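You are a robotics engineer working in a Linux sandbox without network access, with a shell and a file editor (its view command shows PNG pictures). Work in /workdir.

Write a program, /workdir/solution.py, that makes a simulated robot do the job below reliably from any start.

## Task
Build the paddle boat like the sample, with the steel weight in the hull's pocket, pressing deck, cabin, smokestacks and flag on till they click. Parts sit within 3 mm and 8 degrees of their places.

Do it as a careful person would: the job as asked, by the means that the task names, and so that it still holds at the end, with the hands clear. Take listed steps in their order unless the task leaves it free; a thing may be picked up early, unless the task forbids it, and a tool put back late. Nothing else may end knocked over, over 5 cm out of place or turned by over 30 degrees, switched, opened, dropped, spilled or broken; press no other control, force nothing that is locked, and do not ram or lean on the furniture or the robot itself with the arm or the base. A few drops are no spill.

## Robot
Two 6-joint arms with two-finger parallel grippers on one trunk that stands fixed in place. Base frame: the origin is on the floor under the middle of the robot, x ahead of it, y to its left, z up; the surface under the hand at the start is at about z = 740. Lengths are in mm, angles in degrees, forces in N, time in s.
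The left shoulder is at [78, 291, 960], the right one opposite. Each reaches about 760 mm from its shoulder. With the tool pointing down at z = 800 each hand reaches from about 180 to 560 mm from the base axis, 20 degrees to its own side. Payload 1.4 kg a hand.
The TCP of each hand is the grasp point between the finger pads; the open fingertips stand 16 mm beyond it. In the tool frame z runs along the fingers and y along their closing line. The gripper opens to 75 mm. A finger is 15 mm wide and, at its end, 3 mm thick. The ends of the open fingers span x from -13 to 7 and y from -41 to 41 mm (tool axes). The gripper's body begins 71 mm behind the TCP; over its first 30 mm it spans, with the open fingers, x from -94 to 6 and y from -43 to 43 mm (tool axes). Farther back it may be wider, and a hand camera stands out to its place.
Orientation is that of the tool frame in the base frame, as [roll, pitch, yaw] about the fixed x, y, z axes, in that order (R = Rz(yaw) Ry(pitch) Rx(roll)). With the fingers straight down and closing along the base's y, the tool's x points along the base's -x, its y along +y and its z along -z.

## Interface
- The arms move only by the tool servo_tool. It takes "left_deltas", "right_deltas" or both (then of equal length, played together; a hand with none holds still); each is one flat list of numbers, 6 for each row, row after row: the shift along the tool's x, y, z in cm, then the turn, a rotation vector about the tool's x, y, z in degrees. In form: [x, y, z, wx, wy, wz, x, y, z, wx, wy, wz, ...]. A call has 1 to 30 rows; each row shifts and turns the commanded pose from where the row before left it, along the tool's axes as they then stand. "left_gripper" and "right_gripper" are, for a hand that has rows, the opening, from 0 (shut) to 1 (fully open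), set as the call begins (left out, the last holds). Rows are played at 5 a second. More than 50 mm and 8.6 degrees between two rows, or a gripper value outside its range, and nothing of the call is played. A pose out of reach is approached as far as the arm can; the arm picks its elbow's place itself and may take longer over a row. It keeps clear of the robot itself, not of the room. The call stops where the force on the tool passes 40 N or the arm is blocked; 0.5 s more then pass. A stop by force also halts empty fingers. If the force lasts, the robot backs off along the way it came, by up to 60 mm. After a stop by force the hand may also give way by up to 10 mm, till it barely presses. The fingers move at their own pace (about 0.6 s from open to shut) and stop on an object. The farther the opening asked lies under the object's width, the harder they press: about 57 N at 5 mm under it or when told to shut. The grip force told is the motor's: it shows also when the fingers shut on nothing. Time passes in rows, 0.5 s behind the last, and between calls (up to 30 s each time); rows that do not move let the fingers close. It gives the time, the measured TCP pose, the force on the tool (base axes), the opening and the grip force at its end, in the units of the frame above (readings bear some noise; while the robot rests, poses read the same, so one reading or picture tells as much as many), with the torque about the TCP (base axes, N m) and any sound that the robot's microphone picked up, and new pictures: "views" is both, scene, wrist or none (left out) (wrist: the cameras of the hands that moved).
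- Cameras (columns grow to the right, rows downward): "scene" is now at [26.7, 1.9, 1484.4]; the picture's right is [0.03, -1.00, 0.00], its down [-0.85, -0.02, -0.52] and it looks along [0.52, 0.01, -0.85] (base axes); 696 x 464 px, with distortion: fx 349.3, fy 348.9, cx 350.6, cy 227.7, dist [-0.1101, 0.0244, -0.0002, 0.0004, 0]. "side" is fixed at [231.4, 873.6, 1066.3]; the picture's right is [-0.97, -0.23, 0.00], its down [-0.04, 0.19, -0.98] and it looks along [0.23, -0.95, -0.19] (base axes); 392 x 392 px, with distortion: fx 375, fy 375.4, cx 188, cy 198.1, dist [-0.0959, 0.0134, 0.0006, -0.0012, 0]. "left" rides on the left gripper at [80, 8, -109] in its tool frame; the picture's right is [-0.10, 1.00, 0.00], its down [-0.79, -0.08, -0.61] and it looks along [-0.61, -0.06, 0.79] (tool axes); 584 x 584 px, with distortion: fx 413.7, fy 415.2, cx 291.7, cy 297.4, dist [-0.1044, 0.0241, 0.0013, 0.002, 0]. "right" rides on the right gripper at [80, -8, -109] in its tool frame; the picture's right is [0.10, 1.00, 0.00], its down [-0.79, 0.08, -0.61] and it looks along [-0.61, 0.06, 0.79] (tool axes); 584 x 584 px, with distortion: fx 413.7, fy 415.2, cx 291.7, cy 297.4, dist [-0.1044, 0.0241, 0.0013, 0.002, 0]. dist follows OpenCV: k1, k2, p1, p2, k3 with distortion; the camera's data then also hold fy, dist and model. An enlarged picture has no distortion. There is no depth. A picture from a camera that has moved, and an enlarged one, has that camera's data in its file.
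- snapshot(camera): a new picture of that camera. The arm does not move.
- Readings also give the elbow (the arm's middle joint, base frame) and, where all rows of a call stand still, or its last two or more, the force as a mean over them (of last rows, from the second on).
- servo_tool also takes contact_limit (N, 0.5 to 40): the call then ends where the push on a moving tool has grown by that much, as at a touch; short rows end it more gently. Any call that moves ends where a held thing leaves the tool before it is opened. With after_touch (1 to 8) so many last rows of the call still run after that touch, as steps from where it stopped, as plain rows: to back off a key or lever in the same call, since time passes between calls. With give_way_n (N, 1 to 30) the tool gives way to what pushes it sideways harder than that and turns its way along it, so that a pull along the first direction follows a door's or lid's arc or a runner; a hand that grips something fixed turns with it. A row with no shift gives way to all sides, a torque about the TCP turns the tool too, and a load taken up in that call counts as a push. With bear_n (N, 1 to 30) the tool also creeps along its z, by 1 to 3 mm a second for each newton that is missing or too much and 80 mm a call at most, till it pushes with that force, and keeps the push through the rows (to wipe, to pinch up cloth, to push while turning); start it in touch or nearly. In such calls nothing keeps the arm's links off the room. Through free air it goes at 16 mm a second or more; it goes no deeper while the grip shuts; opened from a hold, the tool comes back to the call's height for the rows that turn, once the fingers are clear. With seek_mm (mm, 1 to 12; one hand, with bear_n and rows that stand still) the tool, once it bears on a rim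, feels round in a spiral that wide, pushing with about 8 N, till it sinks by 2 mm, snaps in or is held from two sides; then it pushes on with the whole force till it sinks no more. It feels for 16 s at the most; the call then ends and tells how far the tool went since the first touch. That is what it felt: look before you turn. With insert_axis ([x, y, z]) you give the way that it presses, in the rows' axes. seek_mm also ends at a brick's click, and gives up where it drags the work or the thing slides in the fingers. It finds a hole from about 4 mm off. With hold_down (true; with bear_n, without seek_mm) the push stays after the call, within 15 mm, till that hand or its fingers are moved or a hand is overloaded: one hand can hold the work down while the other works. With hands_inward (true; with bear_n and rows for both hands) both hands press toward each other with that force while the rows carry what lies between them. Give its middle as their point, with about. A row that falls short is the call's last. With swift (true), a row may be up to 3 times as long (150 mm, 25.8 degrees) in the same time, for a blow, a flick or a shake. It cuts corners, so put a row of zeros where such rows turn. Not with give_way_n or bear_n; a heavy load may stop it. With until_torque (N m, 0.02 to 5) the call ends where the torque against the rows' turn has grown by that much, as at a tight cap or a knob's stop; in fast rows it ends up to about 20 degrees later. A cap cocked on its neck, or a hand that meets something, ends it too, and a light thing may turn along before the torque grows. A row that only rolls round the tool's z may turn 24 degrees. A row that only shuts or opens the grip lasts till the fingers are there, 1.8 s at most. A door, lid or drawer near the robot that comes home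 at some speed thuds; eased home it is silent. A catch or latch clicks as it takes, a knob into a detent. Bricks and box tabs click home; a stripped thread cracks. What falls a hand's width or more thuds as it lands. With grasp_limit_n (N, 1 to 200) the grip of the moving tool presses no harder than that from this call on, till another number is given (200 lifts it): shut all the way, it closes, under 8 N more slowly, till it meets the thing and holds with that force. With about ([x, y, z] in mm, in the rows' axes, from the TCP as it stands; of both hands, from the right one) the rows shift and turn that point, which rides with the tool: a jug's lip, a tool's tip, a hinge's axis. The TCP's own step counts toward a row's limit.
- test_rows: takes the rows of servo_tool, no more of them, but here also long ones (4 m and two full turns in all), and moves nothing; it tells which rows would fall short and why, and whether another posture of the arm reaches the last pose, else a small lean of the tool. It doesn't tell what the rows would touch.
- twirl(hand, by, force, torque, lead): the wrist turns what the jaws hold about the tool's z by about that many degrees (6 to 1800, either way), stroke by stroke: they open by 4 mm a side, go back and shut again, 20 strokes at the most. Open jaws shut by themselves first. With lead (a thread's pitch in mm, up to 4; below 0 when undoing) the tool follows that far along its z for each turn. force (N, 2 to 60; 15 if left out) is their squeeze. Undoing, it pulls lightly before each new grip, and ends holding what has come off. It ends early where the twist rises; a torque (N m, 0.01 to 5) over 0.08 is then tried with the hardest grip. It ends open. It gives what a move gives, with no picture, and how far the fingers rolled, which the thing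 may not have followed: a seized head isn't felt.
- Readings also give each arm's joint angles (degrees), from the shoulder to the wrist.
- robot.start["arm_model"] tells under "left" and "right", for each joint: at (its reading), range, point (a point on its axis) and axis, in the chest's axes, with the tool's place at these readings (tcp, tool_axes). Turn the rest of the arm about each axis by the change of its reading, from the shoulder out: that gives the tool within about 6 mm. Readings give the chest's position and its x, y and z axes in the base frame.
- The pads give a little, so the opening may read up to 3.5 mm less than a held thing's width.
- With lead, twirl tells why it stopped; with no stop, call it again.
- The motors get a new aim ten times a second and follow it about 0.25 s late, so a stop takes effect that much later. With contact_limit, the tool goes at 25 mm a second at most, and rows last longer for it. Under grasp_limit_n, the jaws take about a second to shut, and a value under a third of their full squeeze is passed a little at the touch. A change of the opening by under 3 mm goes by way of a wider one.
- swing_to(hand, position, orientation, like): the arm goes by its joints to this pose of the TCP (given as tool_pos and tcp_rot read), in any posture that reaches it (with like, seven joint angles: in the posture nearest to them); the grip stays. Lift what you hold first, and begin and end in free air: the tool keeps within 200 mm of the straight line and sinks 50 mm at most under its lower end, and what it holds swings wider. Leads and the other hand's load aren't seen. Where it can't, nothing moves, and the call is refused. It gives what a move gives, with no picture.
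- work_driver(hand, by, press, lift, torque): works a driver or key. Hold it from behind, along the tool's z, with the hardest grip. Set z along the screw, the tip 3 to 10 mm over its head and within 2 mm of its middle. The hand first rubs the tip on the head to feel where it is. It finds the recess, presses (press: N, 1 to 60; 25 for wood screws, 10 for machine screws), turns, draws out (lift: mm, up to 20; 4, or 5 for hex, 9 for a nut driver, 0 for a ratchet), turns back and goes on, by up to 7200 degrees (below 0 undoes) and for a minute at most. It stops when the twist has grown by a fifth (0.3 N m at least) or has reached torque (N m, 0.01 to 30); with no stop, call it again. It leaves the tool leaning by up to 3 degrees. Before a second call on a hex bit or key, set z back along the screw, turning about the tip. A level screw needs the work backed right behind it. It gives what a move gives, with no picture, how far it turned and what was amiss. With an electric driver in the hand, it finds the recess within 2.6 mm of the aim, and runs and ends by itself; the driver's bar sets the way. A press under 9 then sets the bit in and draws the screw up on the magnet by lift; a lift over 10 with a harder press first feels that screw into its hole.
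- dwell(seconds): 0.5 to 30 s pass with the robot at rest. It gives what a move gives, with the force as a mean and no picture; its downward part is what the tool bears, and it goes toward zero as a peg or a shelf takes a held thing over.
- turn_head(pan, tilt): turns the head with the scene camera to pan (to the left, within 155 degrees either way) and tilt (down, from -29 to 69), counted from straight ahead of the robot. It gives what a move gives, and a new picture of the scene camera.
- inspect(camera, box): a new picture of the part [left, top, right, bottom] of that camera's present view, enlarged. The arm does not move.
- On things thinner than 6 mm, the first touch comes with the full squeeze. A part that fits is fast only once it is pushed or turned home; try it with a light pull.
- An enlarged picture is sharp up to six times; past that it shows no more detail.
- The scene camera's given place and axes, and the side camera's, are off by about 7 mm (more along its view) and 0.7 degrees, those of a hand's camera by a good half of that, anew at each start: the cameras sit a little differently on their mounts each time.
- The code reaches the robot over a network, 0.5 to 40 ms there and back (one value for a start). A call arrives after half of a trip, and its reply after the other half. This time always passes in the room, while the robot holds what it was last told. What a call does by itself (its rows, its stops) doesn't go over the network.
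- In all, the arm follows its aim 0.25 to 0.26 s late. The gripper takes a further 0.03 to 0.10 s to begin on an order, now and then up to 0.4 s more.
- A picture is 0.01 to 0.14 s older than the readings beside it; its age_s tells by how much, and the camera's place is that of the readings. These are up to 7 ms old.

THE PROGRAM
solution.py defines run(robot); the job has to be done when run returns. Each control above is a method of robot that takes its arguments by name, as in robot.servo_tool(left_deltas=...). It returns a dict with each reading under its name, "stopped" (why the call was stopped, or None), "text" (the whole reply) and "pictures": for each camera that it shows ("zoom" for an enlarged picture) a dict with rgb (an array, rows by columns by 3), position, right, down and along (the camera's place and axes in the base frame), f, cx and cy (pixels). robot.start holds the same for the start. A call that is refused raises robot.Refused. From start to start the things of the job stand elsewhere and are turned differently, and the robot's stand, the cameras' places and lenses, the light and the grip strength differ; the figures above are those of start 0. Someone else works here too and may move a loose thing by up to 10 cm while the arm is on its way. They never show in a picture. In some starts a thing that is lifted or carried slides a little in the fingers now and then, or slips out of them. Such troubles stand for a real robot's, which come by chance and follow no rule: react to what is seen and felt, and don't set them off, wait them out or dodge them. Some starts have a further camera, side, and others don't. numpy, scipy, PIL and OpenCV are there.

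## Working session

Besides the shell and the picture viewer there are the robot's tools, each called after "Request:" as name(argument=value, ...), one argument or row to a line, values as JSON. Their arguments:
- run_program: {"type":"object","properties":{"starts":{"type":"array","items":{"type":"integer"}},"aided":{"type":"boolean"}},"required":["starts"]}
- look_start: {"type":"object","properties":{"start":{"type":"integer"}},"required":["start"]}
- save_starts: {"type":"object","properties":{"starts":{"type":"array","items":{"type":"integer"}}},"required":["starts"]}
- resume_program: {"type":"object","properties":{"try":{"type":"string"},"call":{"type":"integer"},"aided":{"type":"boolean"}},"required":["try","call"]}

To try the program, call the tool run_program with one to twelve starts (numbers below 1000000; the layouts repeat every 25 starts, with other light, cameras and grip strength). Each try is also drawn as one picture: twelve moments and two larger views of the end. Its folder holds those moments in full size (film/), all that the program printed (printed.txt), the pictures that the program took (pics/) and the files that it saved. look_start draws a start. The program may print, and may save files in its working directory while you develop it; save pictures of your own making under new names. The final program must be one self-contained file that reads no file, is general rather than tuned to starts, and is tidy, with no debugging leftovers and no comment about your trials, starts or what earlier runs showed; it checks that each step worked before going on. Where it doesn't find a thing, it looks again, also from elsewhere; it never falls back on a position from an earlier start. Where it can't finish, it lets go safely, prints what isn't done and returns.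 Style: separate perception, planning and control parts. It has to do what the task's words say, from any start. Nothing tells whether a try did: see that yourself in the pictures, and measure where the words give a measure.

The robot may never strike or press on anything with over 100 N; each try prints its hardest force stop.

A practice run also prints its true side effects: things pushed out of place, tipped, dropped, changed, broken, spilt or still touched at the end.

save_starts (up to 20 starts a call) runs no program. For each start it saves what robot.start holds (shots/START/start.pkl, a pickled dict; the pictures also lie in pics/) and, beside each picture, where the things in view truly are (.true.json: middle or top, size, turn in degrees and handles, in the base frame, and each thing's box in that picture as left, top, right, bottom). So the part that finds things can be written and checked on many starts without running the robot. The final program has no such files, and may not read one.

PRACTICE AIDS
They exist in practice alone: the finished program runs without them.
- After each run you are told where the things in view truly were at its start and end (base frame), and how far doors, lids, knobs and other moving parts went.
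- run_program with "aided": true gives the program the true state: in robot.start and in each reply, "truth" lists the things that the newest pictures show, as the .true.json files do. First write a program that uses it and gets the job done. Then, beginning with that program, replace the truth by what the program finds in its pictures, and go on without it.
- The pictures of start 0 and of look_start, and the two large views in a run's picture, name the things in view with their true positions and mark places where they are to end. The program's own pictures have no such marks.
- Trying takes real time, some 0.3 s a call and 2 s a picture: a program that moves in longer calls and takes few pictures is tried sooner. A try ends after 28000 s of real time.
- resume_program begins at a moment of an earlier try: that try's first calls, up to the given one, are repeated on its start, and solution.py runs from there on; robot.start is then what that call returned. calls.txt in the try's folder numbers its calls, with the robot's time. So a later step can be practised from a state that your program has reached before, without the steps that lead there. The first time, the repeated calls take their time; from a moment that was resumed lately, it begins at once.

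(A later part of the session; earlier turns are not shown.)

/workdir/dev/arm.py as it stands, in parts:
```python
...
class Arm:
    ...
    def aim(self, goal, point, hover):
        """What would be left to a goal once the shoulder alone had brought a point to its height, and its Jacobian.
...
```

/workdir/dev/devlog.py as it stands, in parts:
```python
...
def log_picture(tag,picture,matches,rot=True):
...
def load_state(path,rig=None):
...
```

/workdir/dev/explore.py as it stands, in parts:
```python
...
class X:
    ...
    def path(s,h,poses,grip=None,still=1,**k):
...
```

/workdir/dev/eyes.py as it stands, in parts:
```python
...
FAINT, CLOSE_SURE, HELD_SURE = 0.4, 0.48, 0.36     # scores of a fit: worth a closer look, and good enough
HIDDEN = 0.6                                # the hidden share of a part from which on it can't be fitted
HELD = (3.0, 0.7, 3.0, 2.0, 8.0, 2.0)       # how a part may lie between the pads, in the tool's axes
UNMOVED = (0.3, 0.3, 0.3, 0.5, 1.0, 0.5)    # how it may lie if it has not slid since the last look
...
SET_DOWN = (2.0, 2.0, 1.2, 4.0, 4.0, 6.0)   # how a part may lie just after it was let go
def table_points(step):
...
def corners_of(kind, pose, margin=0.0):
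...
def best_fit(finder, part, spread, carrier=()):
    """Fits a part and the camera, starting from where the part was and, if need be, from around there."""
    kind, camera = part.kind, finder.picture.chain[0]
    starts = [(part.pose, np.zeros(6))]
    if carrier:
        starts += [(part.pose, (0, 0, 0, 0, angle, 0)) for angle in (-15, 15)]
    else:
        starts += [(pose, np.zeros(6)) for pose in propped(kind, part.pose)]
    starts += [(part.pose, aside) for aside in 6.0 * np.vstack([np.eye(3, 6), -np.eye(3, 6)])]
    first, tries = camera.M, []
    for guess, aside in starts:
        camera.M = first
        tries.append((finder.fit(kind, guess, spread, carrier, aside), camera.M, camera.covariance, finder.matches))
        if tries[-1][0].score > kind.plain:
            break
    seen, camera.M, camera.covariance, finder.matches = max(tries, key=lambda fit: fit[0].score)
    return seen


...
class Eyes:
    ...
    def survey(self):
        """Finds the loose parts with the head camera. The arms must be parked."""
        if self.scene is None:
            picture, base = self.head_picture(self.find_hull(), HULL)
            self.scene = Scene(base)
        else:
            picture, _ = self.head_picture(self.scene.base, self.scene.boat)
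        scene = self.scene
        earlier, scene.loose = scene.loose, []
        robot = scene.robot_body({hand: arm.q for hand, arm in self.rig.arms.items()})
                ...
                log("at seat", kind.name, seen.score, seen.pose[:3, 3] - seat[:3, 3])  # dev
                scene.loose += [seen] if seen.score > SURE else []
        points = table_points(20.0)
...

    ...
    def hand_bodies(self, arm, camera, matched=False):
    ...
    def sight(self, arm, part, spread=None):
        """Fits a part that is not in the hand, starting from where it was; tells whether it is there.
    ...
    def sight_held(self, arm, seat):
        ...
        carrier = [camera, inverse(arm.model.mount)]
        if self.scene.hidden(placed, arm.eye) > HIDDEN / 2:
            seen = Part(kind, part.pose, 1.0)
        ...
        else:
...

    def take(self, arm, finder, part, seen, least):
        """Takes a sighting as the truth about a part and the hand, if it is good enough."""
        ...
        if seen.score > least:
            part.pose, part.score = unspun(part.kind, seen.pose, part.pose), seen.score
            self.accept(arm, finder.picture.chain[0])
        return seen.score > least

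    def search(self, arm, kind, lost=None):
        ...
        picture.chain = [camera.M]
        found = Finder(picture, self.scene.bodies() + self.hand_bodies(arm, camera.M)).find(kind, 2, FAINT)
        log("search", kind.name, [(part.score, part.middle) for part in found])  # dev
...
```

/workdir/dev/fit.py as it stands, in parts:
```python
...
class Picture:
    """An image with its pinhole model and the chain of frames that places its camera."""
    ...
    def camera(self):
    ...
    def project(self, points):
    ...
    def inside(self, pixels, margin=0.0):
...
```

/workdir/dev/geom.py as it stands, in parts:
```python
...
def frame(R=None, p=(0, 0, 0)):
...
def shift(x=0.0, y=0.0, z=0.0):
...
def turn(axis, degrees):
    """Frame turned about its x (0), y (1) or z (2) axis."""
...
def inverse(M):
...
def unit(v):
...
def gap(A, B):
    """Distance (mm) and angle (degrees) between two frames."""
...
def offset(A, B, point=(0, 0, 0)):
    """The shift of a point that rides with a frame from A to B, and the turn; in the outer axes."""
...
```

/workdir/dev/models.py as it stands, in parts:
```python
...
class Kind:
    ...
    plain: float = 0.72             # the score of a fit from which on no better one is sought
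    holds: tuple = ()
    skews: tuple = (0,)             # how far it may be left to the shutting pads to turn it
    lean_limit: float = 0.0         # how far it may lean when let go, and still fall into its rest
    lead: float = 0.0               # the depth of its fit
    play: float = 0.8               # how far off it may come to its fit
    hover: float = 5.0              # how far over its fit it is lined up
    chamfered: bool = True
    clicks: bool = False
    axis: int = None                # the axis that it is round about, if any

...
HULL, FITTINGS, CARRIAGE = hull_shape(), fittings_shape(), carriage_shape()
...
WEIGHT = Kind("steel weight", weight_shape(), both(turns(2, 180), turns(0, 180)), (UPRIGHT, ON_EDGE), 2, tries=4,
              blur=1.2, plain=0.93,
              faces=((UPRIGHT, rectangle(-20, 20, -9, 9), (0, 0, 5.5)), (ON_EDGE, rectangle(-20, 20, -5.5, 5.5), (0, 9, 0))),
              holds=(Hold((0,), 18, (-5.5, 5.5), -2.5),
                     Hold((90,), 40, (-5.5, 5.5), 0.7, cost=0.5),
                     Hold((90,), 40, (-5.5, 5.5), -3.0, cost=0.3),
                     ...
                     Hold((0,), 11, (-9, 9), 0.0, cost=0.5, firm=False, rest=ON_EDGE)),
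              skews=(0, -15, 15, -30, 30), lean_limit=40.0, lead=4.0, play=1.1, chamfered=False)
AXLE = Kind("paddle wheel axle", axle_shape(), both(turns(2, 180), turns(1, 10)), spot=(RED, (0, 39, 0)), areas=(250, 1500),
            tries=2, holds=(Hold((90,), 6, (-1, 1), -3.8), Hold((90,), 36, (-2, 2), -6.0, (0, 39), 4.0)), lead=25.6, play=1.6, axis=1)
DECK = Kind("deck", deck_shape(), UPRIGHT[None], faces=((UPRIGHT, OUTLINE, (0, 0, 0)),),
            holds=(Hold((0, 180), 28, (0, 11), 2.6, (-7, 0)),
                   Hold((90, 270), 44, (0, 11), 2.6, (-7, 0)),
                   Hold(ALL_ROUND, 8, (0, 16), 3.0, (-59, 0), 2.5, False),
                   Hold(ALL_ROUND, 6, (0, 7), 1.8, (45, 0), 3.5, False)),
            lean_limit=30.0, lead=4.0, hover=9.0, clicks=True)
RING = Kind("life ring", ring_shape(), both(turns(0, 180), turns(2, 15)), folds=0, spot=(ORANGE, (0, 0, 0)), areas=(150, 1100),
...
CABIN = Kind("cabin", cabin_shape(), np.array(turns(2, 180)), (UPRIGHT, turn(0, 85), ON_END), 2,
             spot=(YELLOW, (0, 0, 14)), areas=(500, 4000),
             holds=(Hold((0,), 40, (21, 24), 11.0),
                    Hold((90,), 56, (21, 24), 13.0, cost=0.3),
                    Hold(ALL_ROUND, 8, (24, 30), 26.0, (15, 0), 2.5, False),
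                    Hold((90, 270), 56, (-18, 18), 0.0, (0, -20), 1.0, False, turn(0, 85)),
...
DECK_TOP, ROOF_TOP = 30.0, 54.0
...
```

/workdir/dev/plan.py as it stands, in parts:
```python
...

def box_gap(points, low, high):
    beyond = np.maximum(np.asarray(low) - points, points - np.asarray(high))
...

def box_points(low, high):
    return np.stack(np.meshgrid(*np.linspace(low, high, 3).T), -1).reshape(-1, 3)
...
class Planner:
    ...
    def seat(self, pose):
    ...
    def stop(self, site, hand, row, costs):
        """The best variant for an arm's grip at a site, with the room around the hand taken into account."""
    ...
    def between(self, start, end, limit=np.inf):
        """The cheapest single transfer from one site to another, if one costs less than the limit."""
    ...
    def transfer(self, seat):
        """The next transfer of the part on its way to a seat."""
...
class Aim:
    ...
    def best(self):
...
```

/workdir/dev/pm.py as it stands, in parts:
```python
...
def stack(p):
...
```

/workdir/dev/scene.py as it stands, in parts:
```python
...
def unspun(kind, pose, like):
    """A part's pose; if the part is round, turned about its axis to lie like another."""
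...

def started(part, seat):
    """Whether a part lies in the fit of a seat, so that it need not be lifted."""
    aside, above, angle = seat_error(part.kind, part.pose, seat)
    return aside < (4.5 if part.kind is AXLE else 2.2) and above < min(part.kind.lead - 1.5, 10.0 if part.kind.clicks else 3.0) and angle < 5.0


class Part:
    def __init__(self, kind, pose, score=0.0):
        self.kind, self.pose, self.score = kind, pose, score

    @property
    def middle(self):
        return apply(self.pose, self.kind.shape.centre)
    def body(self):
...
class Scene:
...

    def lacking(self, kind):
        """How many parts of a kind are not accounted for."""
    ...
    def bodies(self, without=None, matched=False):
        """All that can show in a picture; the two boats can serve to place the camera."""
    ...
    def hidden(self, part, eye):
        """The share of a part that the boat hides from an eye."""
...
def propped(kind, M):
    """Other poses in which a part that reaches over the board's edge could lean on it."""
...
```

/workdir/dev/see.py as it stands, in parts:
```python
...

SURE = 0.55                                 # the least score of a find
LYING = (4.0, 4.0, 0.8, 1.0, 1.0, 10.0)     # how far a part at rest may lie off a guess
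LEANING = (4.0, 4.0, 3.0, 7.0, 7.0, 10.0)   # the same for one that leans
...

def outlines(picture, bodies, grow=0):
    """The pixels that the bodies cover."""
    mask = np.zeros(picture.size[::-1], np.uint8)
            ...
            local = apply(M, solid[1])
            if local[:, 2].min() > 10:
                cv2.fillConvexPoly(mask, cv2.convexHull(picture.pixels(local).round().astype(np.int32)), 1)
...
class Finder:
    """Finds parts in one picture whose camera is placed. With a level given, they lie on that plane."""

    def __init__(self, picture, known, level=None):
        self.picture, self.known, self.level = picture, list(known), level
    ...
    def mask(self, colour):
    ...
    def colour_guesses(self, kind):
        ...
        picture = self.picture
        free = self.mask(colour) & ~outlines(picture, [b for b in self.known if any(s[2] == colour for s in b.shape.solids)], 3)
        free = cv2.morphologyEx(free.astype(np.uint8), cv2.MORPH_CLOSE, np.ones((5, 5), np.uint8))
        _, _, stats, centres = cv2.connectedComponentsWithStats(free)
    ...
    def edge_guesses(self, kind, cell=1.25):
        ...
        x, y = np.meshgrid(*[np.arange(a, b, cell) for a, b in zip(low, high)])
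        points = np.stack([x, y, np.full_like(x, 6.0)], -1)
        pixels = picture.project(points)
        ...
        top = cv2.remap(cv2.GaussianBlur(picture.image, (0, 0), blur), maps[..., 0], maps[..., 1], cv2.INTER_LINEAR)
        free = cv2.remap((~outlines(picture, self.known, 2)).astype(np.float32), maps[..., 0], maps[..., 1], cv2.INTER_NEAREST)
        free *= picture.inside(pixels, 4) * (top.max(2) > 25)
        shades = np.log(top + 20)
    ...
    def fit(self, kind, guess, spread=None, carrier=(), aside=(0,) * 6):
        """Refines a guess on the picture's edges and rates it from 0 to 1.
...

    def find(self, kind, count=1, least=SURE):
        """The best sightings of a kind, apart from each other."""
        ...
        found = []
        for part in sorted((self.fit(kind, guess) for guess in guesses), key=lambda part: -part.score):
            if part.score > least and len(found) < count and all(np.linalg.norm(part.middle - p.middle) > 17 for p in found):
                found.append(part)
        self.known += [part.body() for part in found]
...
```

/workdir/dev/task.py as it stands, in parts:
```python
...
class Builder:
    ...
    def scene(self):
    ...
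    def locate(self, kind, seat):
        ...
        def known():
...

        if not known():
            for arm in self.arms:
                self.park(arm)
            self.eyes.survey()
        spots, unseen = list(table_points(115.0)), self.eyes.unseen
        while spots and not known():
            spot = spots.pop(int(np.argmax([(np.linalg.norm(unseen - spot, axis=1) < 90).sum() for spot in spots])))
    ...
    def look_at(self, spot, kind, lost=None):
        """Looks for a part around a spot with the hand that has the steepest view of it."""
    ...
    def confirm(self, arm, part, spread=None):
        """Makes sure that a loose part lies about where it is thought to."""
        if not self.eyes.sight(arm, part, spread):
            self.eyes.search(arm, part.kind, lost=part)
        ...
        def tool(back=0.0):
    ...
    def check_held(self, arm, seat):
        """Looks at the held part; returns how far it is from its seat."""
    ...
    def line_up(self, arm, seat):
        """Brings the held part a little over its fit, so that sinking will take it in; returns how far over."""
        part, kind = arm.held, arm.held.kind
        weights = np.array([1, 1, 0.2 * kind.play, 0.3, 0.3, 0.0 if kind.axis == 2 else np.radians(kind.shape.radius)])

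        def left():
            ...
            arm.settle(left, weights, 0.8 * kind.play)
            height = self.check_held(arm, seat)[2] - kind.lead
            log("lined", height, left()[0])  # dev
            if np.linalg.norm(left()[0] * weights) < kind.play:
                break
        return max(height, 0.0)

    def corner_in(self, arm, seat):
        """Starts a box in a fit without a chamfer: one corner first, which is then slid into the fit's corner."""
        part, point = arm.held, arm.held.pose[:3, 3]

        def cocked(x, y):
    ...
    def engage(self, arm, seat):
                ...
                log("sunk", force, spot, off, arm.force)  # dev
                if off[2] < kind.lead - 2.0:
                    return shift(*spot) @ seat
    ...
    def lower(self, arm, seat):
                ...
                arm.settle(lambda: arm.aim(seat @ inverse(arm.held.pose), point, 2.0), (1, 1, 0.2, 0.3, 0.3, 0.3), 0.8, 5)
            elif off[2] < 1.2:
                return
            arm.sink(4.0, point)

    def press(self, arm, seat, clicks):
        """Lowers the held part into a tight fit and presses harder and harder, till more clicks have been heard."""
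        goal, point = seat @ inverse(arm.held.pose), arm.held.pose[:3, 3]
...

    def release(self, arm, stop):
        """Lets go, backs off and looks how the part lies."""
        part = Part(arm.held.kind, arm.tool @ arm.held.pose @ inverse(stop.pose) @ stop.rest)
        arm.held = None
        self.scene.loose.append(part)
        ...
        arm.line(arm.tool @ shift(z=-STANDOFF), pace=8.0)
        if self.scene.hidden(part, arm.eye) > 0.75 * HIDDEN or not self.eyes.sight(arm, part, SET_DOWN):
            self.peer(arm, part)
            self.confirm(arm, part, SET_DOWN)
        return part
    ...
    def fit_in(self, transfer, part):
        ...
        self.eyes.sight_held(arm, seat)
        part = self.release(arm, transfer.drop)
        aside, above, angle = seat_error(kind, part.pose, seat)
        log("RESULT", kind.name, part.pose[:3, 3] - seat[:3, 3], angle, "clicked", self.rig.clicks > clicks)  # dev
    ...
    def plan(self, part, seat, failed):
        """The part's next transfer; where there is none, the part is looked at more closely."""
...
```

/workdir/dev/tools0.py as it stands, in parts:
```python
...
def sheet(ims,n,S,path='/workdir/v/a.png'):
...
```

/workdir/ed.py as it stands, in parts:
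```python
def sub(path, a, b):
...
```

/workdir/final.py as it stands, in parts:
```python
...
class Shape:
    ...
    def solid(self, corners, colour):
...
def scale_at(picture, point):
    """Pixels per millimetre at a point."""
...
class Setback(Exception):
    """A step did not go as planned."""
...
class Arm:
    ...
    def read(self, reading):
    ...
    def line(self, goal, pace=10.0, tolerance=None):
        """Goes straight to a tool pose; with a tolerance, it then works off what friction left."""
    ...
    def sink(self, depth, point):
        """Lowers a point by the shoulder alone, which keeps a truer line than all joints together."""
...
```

View /workdir/v/a.png

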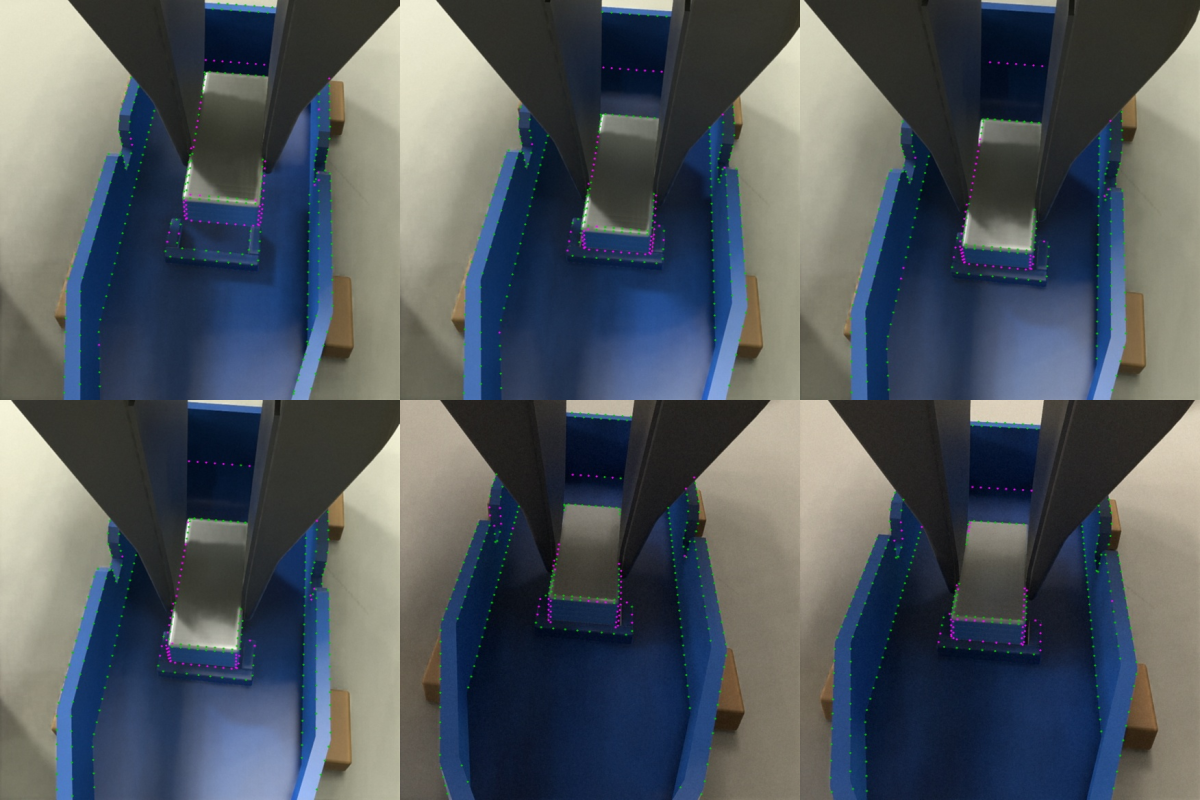

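```bash
cd /workdir; cat > t27.py <<'EOF'
# crop of views around the seat: run n...
import sys,glob;sys.path.insert(0,'/workdir/dev')
from task import *
from tools0 import sheet
ims=[];c=np.array([-19,0,8.]);r=32
for a in sys.argv[1:]:
    if '_' in a: run=a;continue
    if ',' in a: *c,r=map(float,a.split(','));c=np.array(c);continue
    d=load_state(glob.glob('runs/%s*/v%03d.pkl'%(run,int(a)))[0]);pic=Picture(d['data'],[d['camera'].M])
    u=pic.project(c);h=r*scale_at(pic,c)
    im=cv2.warpAffine(pic.rgb,np.array([[200/h,0,200-u[0]*200/h],[0,200/h,200-u[1]*200/h]]),(400,400),flags=cv2.INTER_CUBIC)
    ims.append((255*(im[::-1,::-1,::-1]/255.)**0.7).astype(np.uint8))
sheet(ims,3,400)
EOF
python t27.py 029_start202 59 74 181 029_start201 55 43 170; grep "sunk\|RESULT" runs/029_start202/log.txt | sed -n '28,36p' | cut -c1-120
```

```text
241   396 sunk 1.30 [-0.4  0. ] [ 1.5 -0.4  6.   0.8 -0.6 -0.2] [1.7 1.7 6.4]
244   401 sunk None [-0.4  0. ] [ 1.5 -0.4  6.1  0.7 -0.8 -0.2] [2.1 1.4 6.2]
252   414 sunk 0.80 [-0.4  0. ] [ 1.6 -0.5  6.   0.8 -0.6 -0.1] [-3.2 -0.4  4.7]
255   419 sunk 1.30 [-0.4  0. ] [ 1.5 -0.4  6.   0.7 -0.7 -0.1] [2.6 1.4 6.1]
258   424 sunk None [-0.4  0. ] [ 1.5 -0.4  6.   0.6 -0.9 -0.1] [-1.5 -0.1  6.4]
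269   439 sunk 0.80 [-0.4  0. ] [ 1.6 -0.5  6.   1.  -0.5 -0.2] [-0.3  1.4  5.1]
272   444 sunk 1.30 [-0.4  0. ] [ 1.5 -0.4  5.9  0.8 -0.7 -0.1] [-0.8 -0.4  5.7]
275   450 sunk None [-0.4  0. ] [ 1.5 -0.4  6.   0.6 -0.9 -0.2] [-3.9 -0.4  7.2]
285   464 sunk 0.80 [-0.4  0. ] [ 1.6 -0.2  2.4  1.  -0.6 -0.6] [-4.2  0.3  3.4]
```

View /workdir/v/a.png

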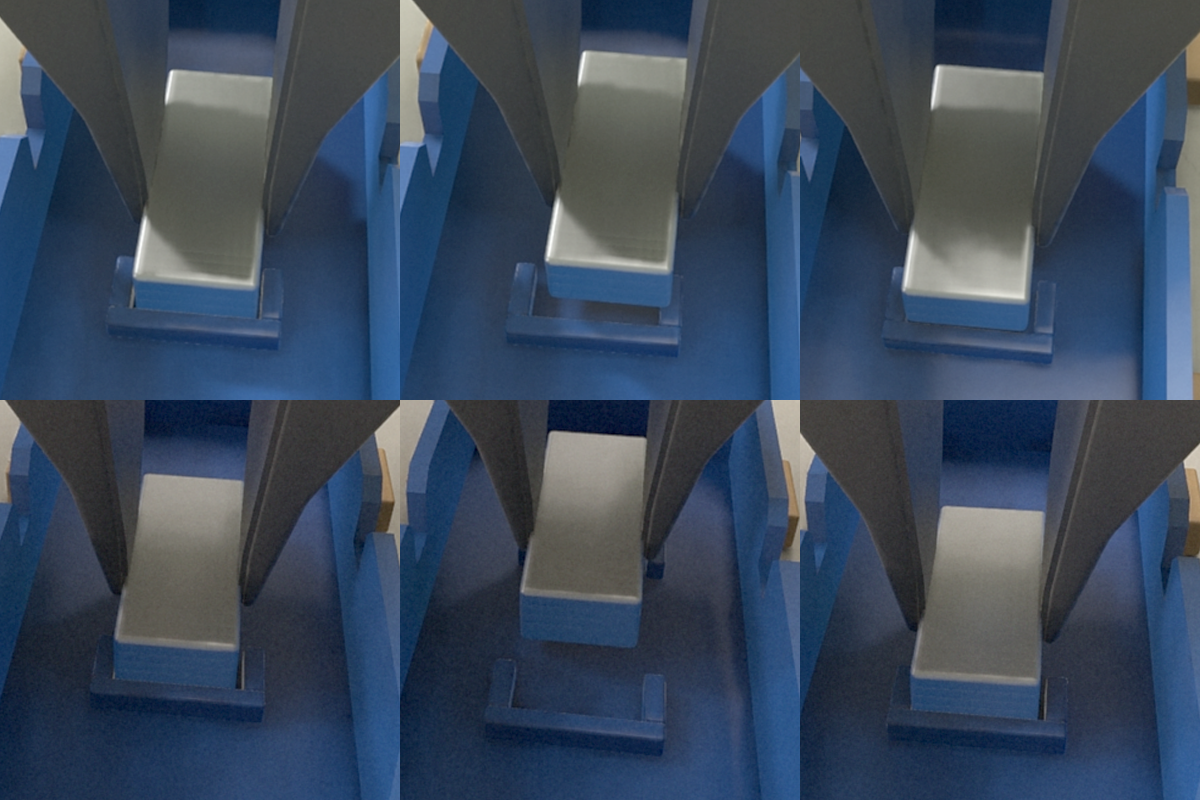

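```bash
cd /workdir; grep "PLAN deck\|sunk\|lined\|SETBACK\|RESULT\|LOST" runs/029_start213/log.txt | sed -e 's/  */ /g' -e 's/\[ /[/g' | cut -c1-120 | awk '/PLAN deck/{p=1} /RESULT deck/{print;exit} p' | awk '/sunk 1.30|sunk None/{next} /lined/{l=$0;next} /sunk/{print l} {print}' | head -50; grep -h "found steel" runs/02[3-9]*/log.txt | awk '{print $6}' | sort | tr '\n' ' '
```

```text
 79 128 PLAN deck right 3.33 final False w 8 32.00 32.00 [-152.2 112.6 11.8] tilt [25.1 25. ]
 93 156 PLAN deck right 1.12 final True w 44 68.00 68.00 [-137. -1.6 11.7] tilt [10.2 10. ]
124 192 lined 8.29 [-0.1 0.3 0.7 1.1 1.5 0. ]
126 194 sunk 0.80 [0. 0.] [-0. -0.4 3.1 -1.3 -1.5 -0.2] [-3.8 -0.1 0.7]
141 213 lined 9.58 [-0.3 0.2 -0.6 1.3 0.9 -0.1]
143 215 sunk 0.80 [0. 0.8] [0.2 0.3 2.9 -1.6 -1. 0. ] [-4.5 -1. 0.2]
182 255 lined 9.08 [0.5 0. -0.1 1.4 1. 0. ]
184 258 sunk 0.80 [0. 1.4] [0.4 0.2 2.7 -1.8 -1.4 -0.1] [-3.5 0.3 1. ]
210 286 lined 7.57 [0.2 -0.2 1.4 1.4 1.1 0.1]
212 288 sunk 0.80 [0. -1.6] [-0.4 -1. 3.1 -1.7 -1.1 -0.1] [-4.2 0.7 0.6]
223 304 lined 9.81 [0.2 0. -0.8 1.2 1.1 0. ]
225 306 sunk 0.80 [0. 1.6] [-0.1 1.2 4.6 -1.5 -1.3 -0. ] [-3. 0.7 0.5]
244 329 lined 9.92 [0. 0.1 -0.9 1.5 1.5 -0.2]
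246 331 sunk 0.80 [0.4 -1.8] [-0.5 -0.6 3.5 -1.6 -1.5 0.2] [-4. -0.7 1.2]
324 406 lined 7.91 [0.4 -1.1 1.1 1.7 1.4 0.1]
326 408 sunk 0.80 [0.4 -1.8] [0. -0.5 3.3 -2. -1.7 -0.2] [-6. 1.3 0.9]
369 452 lined 8.91 [-0. -0. 0.1 1.7 1.3 0. ]
371 455 sunk 0.80 [0.4 -1.8] [-0.1 -1. 3.4 -1.9 -1.4 -0. ] [-5.6 0.5 1.1]
378 467 SETBACK the deck does not go in
385 481 PLAN deck right 1.80 final True w 44 68.00 68.00 [-140.5 3.5 11.2] tilt [19.1 20. ]
427 525 lined 7.93 [-0.3 0.1 1.1 1.7 1.7 0.1]
429 527 sunk 0.80 [0. 0.] [-0. 0.3 3.7 -1.9 -1.9 -0.2] [-5.1 0.5 1.9]
460 562 lined 7.59 [-0.2 0.2 1.4 1.7 1.5 0.1]
462 564 sunk 0.80 [0. -0.8] [0. -0.9 3.5 -2. -1.7 -0.3] [-4.3 -0.3 0.8]
481 587 lined 10.00 [0.4 -0.3 -1. 1.6 1. -0.1]
483 589 sunk 0.80 [0.2 1.4] [-0.8 2.6 5.8 -1.5 -0.9 0. ] [-3. 0.8 2.1]
517 622 lined 9.26 [-0.2 -0.1 -0.3 1.3 1.2 0.2]
519 624 sunk 0.80 [0.4 1.2] [-0.5 2.5 6. -1.1 -1. -0.2] [-4.3 -0.4 2.2]
528 635 lined 8.04 [-0.4 -0. 1. 1.2 1.1 -0. ]
530 637 sunk 0.80 [0.4 1. ] [-0.1 0.5 3.5 -1.7 -1.2 0.1] [-6.4 0. 0.9]
549 660 lined 8.05 [-0.2 -0. 0.9 1.8 1.5 -0.1]
551 662 sunk 0.80 [0. -1.4] [-0.6 -0.8 8.8 -1.9 -1.4 0. ] [-5.6 0.2 4. ]
581 695 lined 8.32 [-0. 0.1 0.7 1.1 1. 0.1]
583 697 sunk 0.80 [1. -0.4] [0.2 0.3 2.6 -1.2 -1. -0.1] [-5.4 0.2 0.6]
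601 719 lined 9.06 [-0.4 -0.2 -0.1 1.4 1. 0.2]
603 721 sunk 0.80 [0.4 -1.6] [-0.1 -0. 2.8 -1.4 -1.1 -0.3] [-5.3 0. 0.6]
610 733 SETBACK the deck does not go in
617 746 PLAN deck right 2.15 final True w 44 68.00 68.00 [-138.4 3. 12.1] tilt [20.1 20. ]
628 758 SETBACK stopped in row 7 (right hand): the held thing left the tool; the commanded pose is now the measured one
628 758 LOST [-134.6 3.3 66. 1. ]
638 766 PLAN deck right 2.64 final True w 44 68.00 68.00 [-140.8 5. 11.6] tilt [19.6 20. ]
658 794 lined 7.69 [-0.1 -0.1 1.3 0.2 0.2 -0.1]
660 796 sunk 0.80 [0. 0.] [-0.2 0.4 3.5 -0.2 -0.2 0. ] [-1.7 0.5 1.4]
669 807 RESULT deck [-0.1 0.1 -0.5] 0.23 clicked True
0.61 0.84 0.84 0.89 0.94 0.97 0.98 0.98 0.98 0.98 0.98 0.98 0.98 0.98 0.98 0.99 0.99 0.99 0.99 0.99 1.00 1.00 1.00 1.00 1.00 1.00 1.00 1.00 1.00 1.00 1.00 1.00 1.00 1.00 1.00 1.00 
```

```bash
cd /workdir; cat > st2.py <<'EOF'
import sys,glob,re
import numpy as np
kind=sys.argv[1]
for f in sorted(sum([glob.glob(f'runs/{a}*/log.txt') for a in sys.argv[2:]],[])):
    cur=None;out=[]
    for l in open(f):
        if ' PLAN ' in l: cur=kind in l and 'final True' in l
        if not cur: continue
        v=[np.array(x.split(),float) for x in re.findall(r'\[([-\d. e+]*)\]',l)]
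        if ' sunk ' in l: out.append(('| (%.1f %.1f r%.1f %.1f) '%(v[1][0],v[1][1],v[1][3],v[1][4]) if 'sunk 0.80' in l else '')+'%.1f'%v[1][2])
        if 'snap' in l: out.append('SNAP')
        if ' pushed ' in l: out.append('p'+l.split('pushed')[1].split()[0][:-3])
        if 'SETBACK' in l: out.append('X')
    print(f[5:17],' '.join(out)[:170])
EOF
python st2.py deck 025 029
```

```text
025_start112 | (-0.3 -0.3 r0.2 0.3) 2.1 SNAP
025_start113 | (-0.2 -0.2 r-1.2 -1.0) 2.3 2.4 2.5 | (0.0 -0.3 r-1.4 -0.9) 2.2 2.0 p3 p5 SNAP p7
025_start117 | (-0.4 -0.1 r-0.9 0.7) 3.2 2.9 2.1 | (0.3 -0.4 r-1.1 0.9) 3.1 1.6 SNAP p3
025_start118 | (-0.2 -0.3 r-1.3 0.9) 1.8 p3 SNAP p5
025_start119 | (-0.2 -0.0 r-0.6 -0.1) 2.0 SNAP p3
025_start136 | (0.2 0.3 r-0.4 0.5) 1.4 p3 SNAP p5
025_start146 | (-0.1 -0.6 r-0.3 0.6) 2.7 1.7 p3 SNAP p5
025_start147 | (0.1 -0.6 r-0.7 0.1) 3.2 3.0 1.6 SNAP p3
029_start200 | (0.1 -0.6 r-0.8 -0.0) 3.2 1.5 SNAP
029_start201 | (0.0 -0.4 r-0.2 0.4) 2.0 p3 SNAP p5
029_start202 SNAP
029_start203 
029_start204 | (-0.1 -0.5 r-0.9 0.4) 1.7 SNAP p3
029_start205 | (-0.0 0.5 r-0.8 0.6) 1.6 p3 p5 SNAP p7
029_start206 | (-0.1 -0.1 r-1.4 -0.3) 1.5 p3 SNAP p5
029_start207 | (-0.1 -0.4 r-0.2 0.6) 2.2 1.4 p3 SNAP p5
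029_start208 | (-0.1 0.4 r-0.6 0.5) 1.5 SNAP p3
029_start209 
029_start210 | (-0.4 -0.3 r-1.2 0.9) 2.4 1.9 p3 p5 SNAP p7
029_start213 | (-0.0 -0.4 r-1.3 -1.5) 3.1 3.3 3.5 | (0.2 0.3 r-1.6 -1.0) 2.9 2.6 2.4 | (0.4 0.2 r-1.8 -1.4) 2.7 2.8 3.0 | (-0.4 -1.0 r-1.7 -1.1) 3.1 3.1 3.3 | (-0.1 1.2 r-1.5 -1.3) 4.
```

```bash
cd /workdir; sed -n 108,138p dev/scene.py | head -24; python - <<'EOF'
from ed import *
# --- models
sub('models.py','''    play: float = 0.8 ''','''    bite: float = 2.0               # how far it must have sunk to count as started in its fit
    play: float = 0.8 ''')
sub('models.py','lean_limit=30.0, lead=4.0, hover=9.0, clicks=True)','lean_limit=30.0, lead=4.0, bite=0.4, hover=9.0, clicks=True)')
sub('models.py','''    holds: tuple = ()
''','''    sure: float = 0.55              # the least score of a find
    holds: tuple = ()
''')
sub('models.py','blur=1.2, plain=0.93,','blur=1.2, plain=0.93, sure=0.8,')
sub('models.py','''    chamfered: bool = True
''','')
sub('models.py',', play=1.1, chamfered=False)',', play=1.1)')
# --- scene
sub('scene.py','''        self.kind, self.pose, self.score = kind, pose, score
''','''        self.kind, self.pose, self.score = kind, pose, score
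        self.plain = False          # whether a hand's camera has had a plain view of it
        self.felt = np.zeros(3)     # what touch has added to its seen place in the hand
''')
sub('scene.py','''def started(part, seat):''','''def along_sight(pose, eye, rise):
    """The shift along the line of sight that makes a pose rise by that much."""
    ray = pose[:3, 3] - eye
    return ray * rise / ray[2]


def laid(pose, rest):
    """A pose brought to the height and the level of a rest."""
    miss = offset(rest, pose)
    return frame(turn(2, miss[5])[:3, :3] @ rest[:3, :3], rest[:3, 3] + [*miss[:2], 0])


def started(part, seat):''')
sub('scene.py','''    return aside < (4.5 if part.kind is AXLE else 2.2) and above < min(part.kind.lead - 1.5, 10.0 if part.kind.clicks else 3.0) and angle < 5.0
''','''    depth = min(part.kind.lead - part.kind.bite, 10.0 if part.kind.clicks else 3.0)
    return part.kind is not WEIGHT and aside < (4.5 if part.kind is AXLE else 2.2) and above < depth and angle < 5.0
''')
sub('scene.py','''    def lacking(self, kind):''','''    def levels(self):
        """The heights on the boat at which a dropped part can come to lie."""
        kinds = [part.kind for part in self.built]
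        return (DECK_TOP, ROOF_TOP if CABIN in kinds else DECK.shape.high[2] + 24.0) if DECK in kinds else (5.0, HULL.high[2])

    def lacking(self, kind):''')
# --- see
sub('see.py','''SURE = 0.55                                 # the least score of a find
''','')
sub('see.py','''def outlines(picture, bodies, grow=0):
    """The pixels that the bodies cover."""''','''def outlines(picture, bodies, grow=0, colour=None):
    """The pixels that the bodies cover, or only their pieces of one colour."""''')
sub('see.py','if local[:, 2].min() > 10:','if local[:, 2].min() > 10 and colour in (None, solid[2]):')
sub('see.py','''        free = self.mask(colour) & ~outlines(picture, [b for b in self.known if any(s[2] == colour for s in b.shape.solids)], 3)
''','''        alike = [body for body in self.known if any(solid[2] == colour for solid in body.shape.solids)]
        free = self.mask(colour) & ~outlines(picture, alike, 3, colour if self.level else None)
''')
sub('see.py','points = np.stack([x, y, np.full_like(x, 6.0)], -1)','points = np.stack([x, y, np.full_like(x, 6.0 + (self.level or 0.0))], -1)')
sub('see.py','''        free = cv2.remap((~outlines(picture, self.known, 2)).astype(np.float32), maps[..., 0], maps[..., 1], cv2.INTER_NEAREST)
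''','''        taken = outlines(picture, self.known[1:] if self.level else self.known, 2)
        free = cv2.remap((~taken).astype(np.float32), maps[..., 0], maps[..., 1], cv2.INTER_NEAREST)
''')
sub('see.py','''With a level given, they lie on that plane."""''','''With a level given, they lie on that plane.

    Of the known bodies, the first is the boat."""''')
sub('see.py','''    def find(self, kind, count=1, least=SURE):''','''    def find(self, kind, count=1, least=None, spread=None):''')
sub('see.py','''(self.fit(kind, guess) for guess in guesses), key=lambda part: -part.score):
            if part.score > least and len(found) < count and all(np.linalg.norm(part.middle - p.middle) > 17 for p in found):
''','''(self.fit(kind, guess, spread) for guess in guesses), key=lambda part: -part.score):
            apart = all(np.linalg.norm(part.middle - other.middle) > 17 for other in found)
            if part.score > (least or kind.sure) and len(found) < count and apart:
''')
# --- eyes
sub('eyes.py','''    else:
        starts += [(pose, np.zeros(6)) for pose in propped(kind, part.pose)]
''','''    elif not part.plain:
        view = unit(camera.M[:3, 3] - part.middle)
        starts += [(pose, np.zeros(6)) for pose in propped(kind, part.pose) if (pose @ inverse(part.pose))[:3, 2] @ view > 0.25]
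''')
sub('eyes.py','if tries[-1][0].score > kind.plain:','if tries[-1][0].score > (0.62 if part.plain and not carrier else kind.plain):')
sub('eyes.py','if seen.score > SURE else []','if seen.score > kind.sure else []')
between('eyes.py','''        if self.scene.hidden(placed, arm.eye) > HIDDEN / 2:''','''    def take(self''','''        guess = Part(kind, shift(*-part.felt) @ part.pose, 1.0)
        if self.scene.hidden(placed, arm.eye) > HIDDEN / 2:
            seen = guess
        elif not part.score:
            seen = best_fit(finder, guess, HELD, carrier)
        else:
            seen = finder.fit(kind, guess.pose, UNMOVED, carrier)
            if seen.score < part.score - 0.15 or np.any(np.array(gap(seen.pose, guess.pose)) > (0.4, 1.2)):
                slid = best_fit(finder, guess, HELD, carrier)
                seen = slid if slid.score > seen.score + 0.05 else seen
        return self.take(arm, finder, part, Part(kind, shift(*part.felt) @ seen.pose, seen.score), HELD_SURE)

''')
sub('eyes.py','''            part.pose, part.score = unspun(part.kind, seen.pose, part.pose), seen.score
''','''            part.pose, part.score = unspun(part.kind, seen.pose, part.pose), seen.score
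            part.plain |= seen.score > part.kind.plain
''')
between('eyes.py','''        found = Finder(picture, self.scene.bodies() + self.hand_bodies(arm, camera.M)).find''',None,'''        bodies = self.scene.bodies() + self.hand_bodies(arm, camera.M)
        log_picture("search", picture, [])  # dev
        for level in (None,) + self.scene.levels() * bool(picture.inside(picture.project(HULL.centre))):
            spread = level and LEANING
            for part in Finder(picture, bodies, level).find(kind, 2, FAINT, spread):
                log("search", level, kind.name, part.score, part.middle)  # dev
                if level is None or box_gap(part.middle[:2], HULL.low[:2], HULL.high[:2]) < 5.0:
                    finder = self.finder(arm, corners_of(kind, part.pose, 14.0), part)
                    if self.take(arm, finder, part, best_fit(finder, part, spread), kind.sure):
                        return self.scene.loose.append(part)
''')
# box_gap moves to geom
s=open('dev/plan.py').read();i=s.index('def box_gap');j=s.index('def box_points');f=s[i:j]
open('dev/plan.py','w').write(s[:i]+s[j:]);open('dev/geom.py','a').write('\n\n'+f.rstrip()+'\n')
# --- task
sub('task.py','''        spots, unseen = list(table_points(115.0)), self.eyes.unseen
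''','''        if not known():
            self.look_at(HULL.centre, kind)
        spots, unseen = list(table_points(115.0)), self.eyes.unseen
''')
sub('task.py','''        weights = np.array([1, 1, 0.2 * kind.play, 0.3, 0.3, 0.0 if kind.axis == 2 else np.radians(kind.shape.radius)])
''','''        pitch, yaw = max(0.3, 0.6 * np.radians(kind.shape.high[0])), 0.0 if kind.axis == 2 else np.radians(kind.shape.radius)
        weights = np.array([1, 1, 0.2 * kind.play, 0.3, pitch, yaw])
''')
sub('task.py','''    def corner_in(self, arm, seat):''','''    def feel_rim(self, arm, seat):
        """Rests the held weight on its pocket's rim. Its distance from the camera, which sight misjudges, follows."""
        part = arm.held
        rim = shift(*np.copysign(4.0, arm.tool[:2, 2])) @ seat
        arm.sink(self.line_up(arm, rim) + 7.0, part.pose[:3, 3])
        rise = np.clip(part.kind.lead - self.check_held(arm, rim)[2], -4.5, 4.5)
        part.felt = along_sight(arm.tool @ part.pose, arm.eye, rise) @ arm.tool[:3, :3]
        part.pose = shift(*part.felt) @ part.pose
        log("felt", rise, self.check_held(arm, seat), arm.force)  # dev
        arm.line(shift(z=6.0) @ arm.tool, pace=4.0)

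    def corner_in(self, arm, seat):''')
sub('task.py','''        self.check_held(arm, seat)
        for _ in range(8):
            spot = aim.best()
            if kind.chamfered:
                arm.sink(self.line_up(arm, shift(*spot) @ seat) + 4.0, arm.held.pose[:3, 3])
            else:
                self.corner_in(arm, shift(*spot) @ seat)
''','''        self.check_held(arm, seat)
        if kind is WEIGHT:
            self.feel_rim(arm, seat)
        for _ in range(8):
            spot = aim.best()
            if kind is WEIGHT:
                self.corner_in(arm, shift(*spot) @ seat)
            else:
                arm.sink(self.line_up(arm, shift(*spot) @ seat) + 4.0, arm.held.pose[:3, 3])
''')
sub('task.py','if off[2] < kind.lead - 2.0:','if off[2] < kind.lead - kind.bite:')
sub('task.py','''            elif off[2] < 1.2:
                return
            arm.sink(4.0, point)
''','''            elif off[2] < 1.2:
                return
            arm.sink(4.0, point)
        if arm.held.kind is WEIGHT and off[2] > 2.0:
            raise Setback("the steel weight does not go down")
''')
sub('task.py','''    def release(self, arm, stop):
        """Lets go, backs off and looks how the part lies."""
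        part = Part(arm.held.kind, arm.tool @ arm.held.pose @ inverse(stop.pose) @ stop.rest)
''','''    def release(self, arm, stop, seated=False):
        """Lets go, backs off and looks how the part lies."""
        pose = arm.tool @ arm.held.pose @ inverse(stop.pose) @ stop.rest
        part, spread = Part(arm.held.kind, pose if seated else laid(pose, stop.rest)), SET_DOWN if seated else None
''')
sub('task.py','not self.eyes.sight(arm, part, SET_DOWN):','not self.eyes.sight(arm, part, spread):')
sub('task.py','self.confirm(arm, part, SET_DOWN)','self.confirm(arm, part, spread)')
sub('task.py','''        part = self.release(arm, transfer.drop)
''','''        part = self.release(arm, transfer.drop, seated=True)
        if kind is WEIGHT:
            part.pose = shift(*along_sight(part.pose, arm.eye, np.clip(seat[2, 3] - part.pose[2, 3], -3.0, 3.0))) @ part.pose
''')
sub('scene.py','DECK.shape.high[2] + 24.0','DECK_TOP + 11.7')
EOF
grep -n "SURE\b" dev/*.py | grep -v "_SURE"; python -c "
import sys;sys.path.insert(0,'dev');import task"
```

```text
    on_board = within(BOARD, low + middle)
    poses = []
    if within(BOARD, middle + low.mean(0), 4.0):
        poses += resting(shape, M, 0.0)
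    if not within(BOARD, low + middle, -6.0).any():
        poses += resting(shape, M, TABLE_TOP)
    if on_board.all() or not on_board.any():
        return poses or resting(shape, M, TABLE_TOP)
    outward = off_board(middle + low[~on_board].mean(0))
    if (low[on_board] @ outward).max() < 12:
        axis = np.cross([0, 0, 1], outward)
        for angle in np.arange(4, 46, 2):
            R = rotvec(np.radians(angle) * axis)
            points = skin @ R.T + middle
            floor = ground(points)
            rise = floor - points[:, 2]
            if floor[rise.argmax()] < 0:
                poses.append(frame(R, middle + [0, 0, rise.max()]) @ shift(*-middle) @ M)
                break
    return poses or resting(shape, M, TABLE_TOP)


def propped(kind, M):
    """Other poses in which a part that reaches over the board's edge could lean on it."""
```

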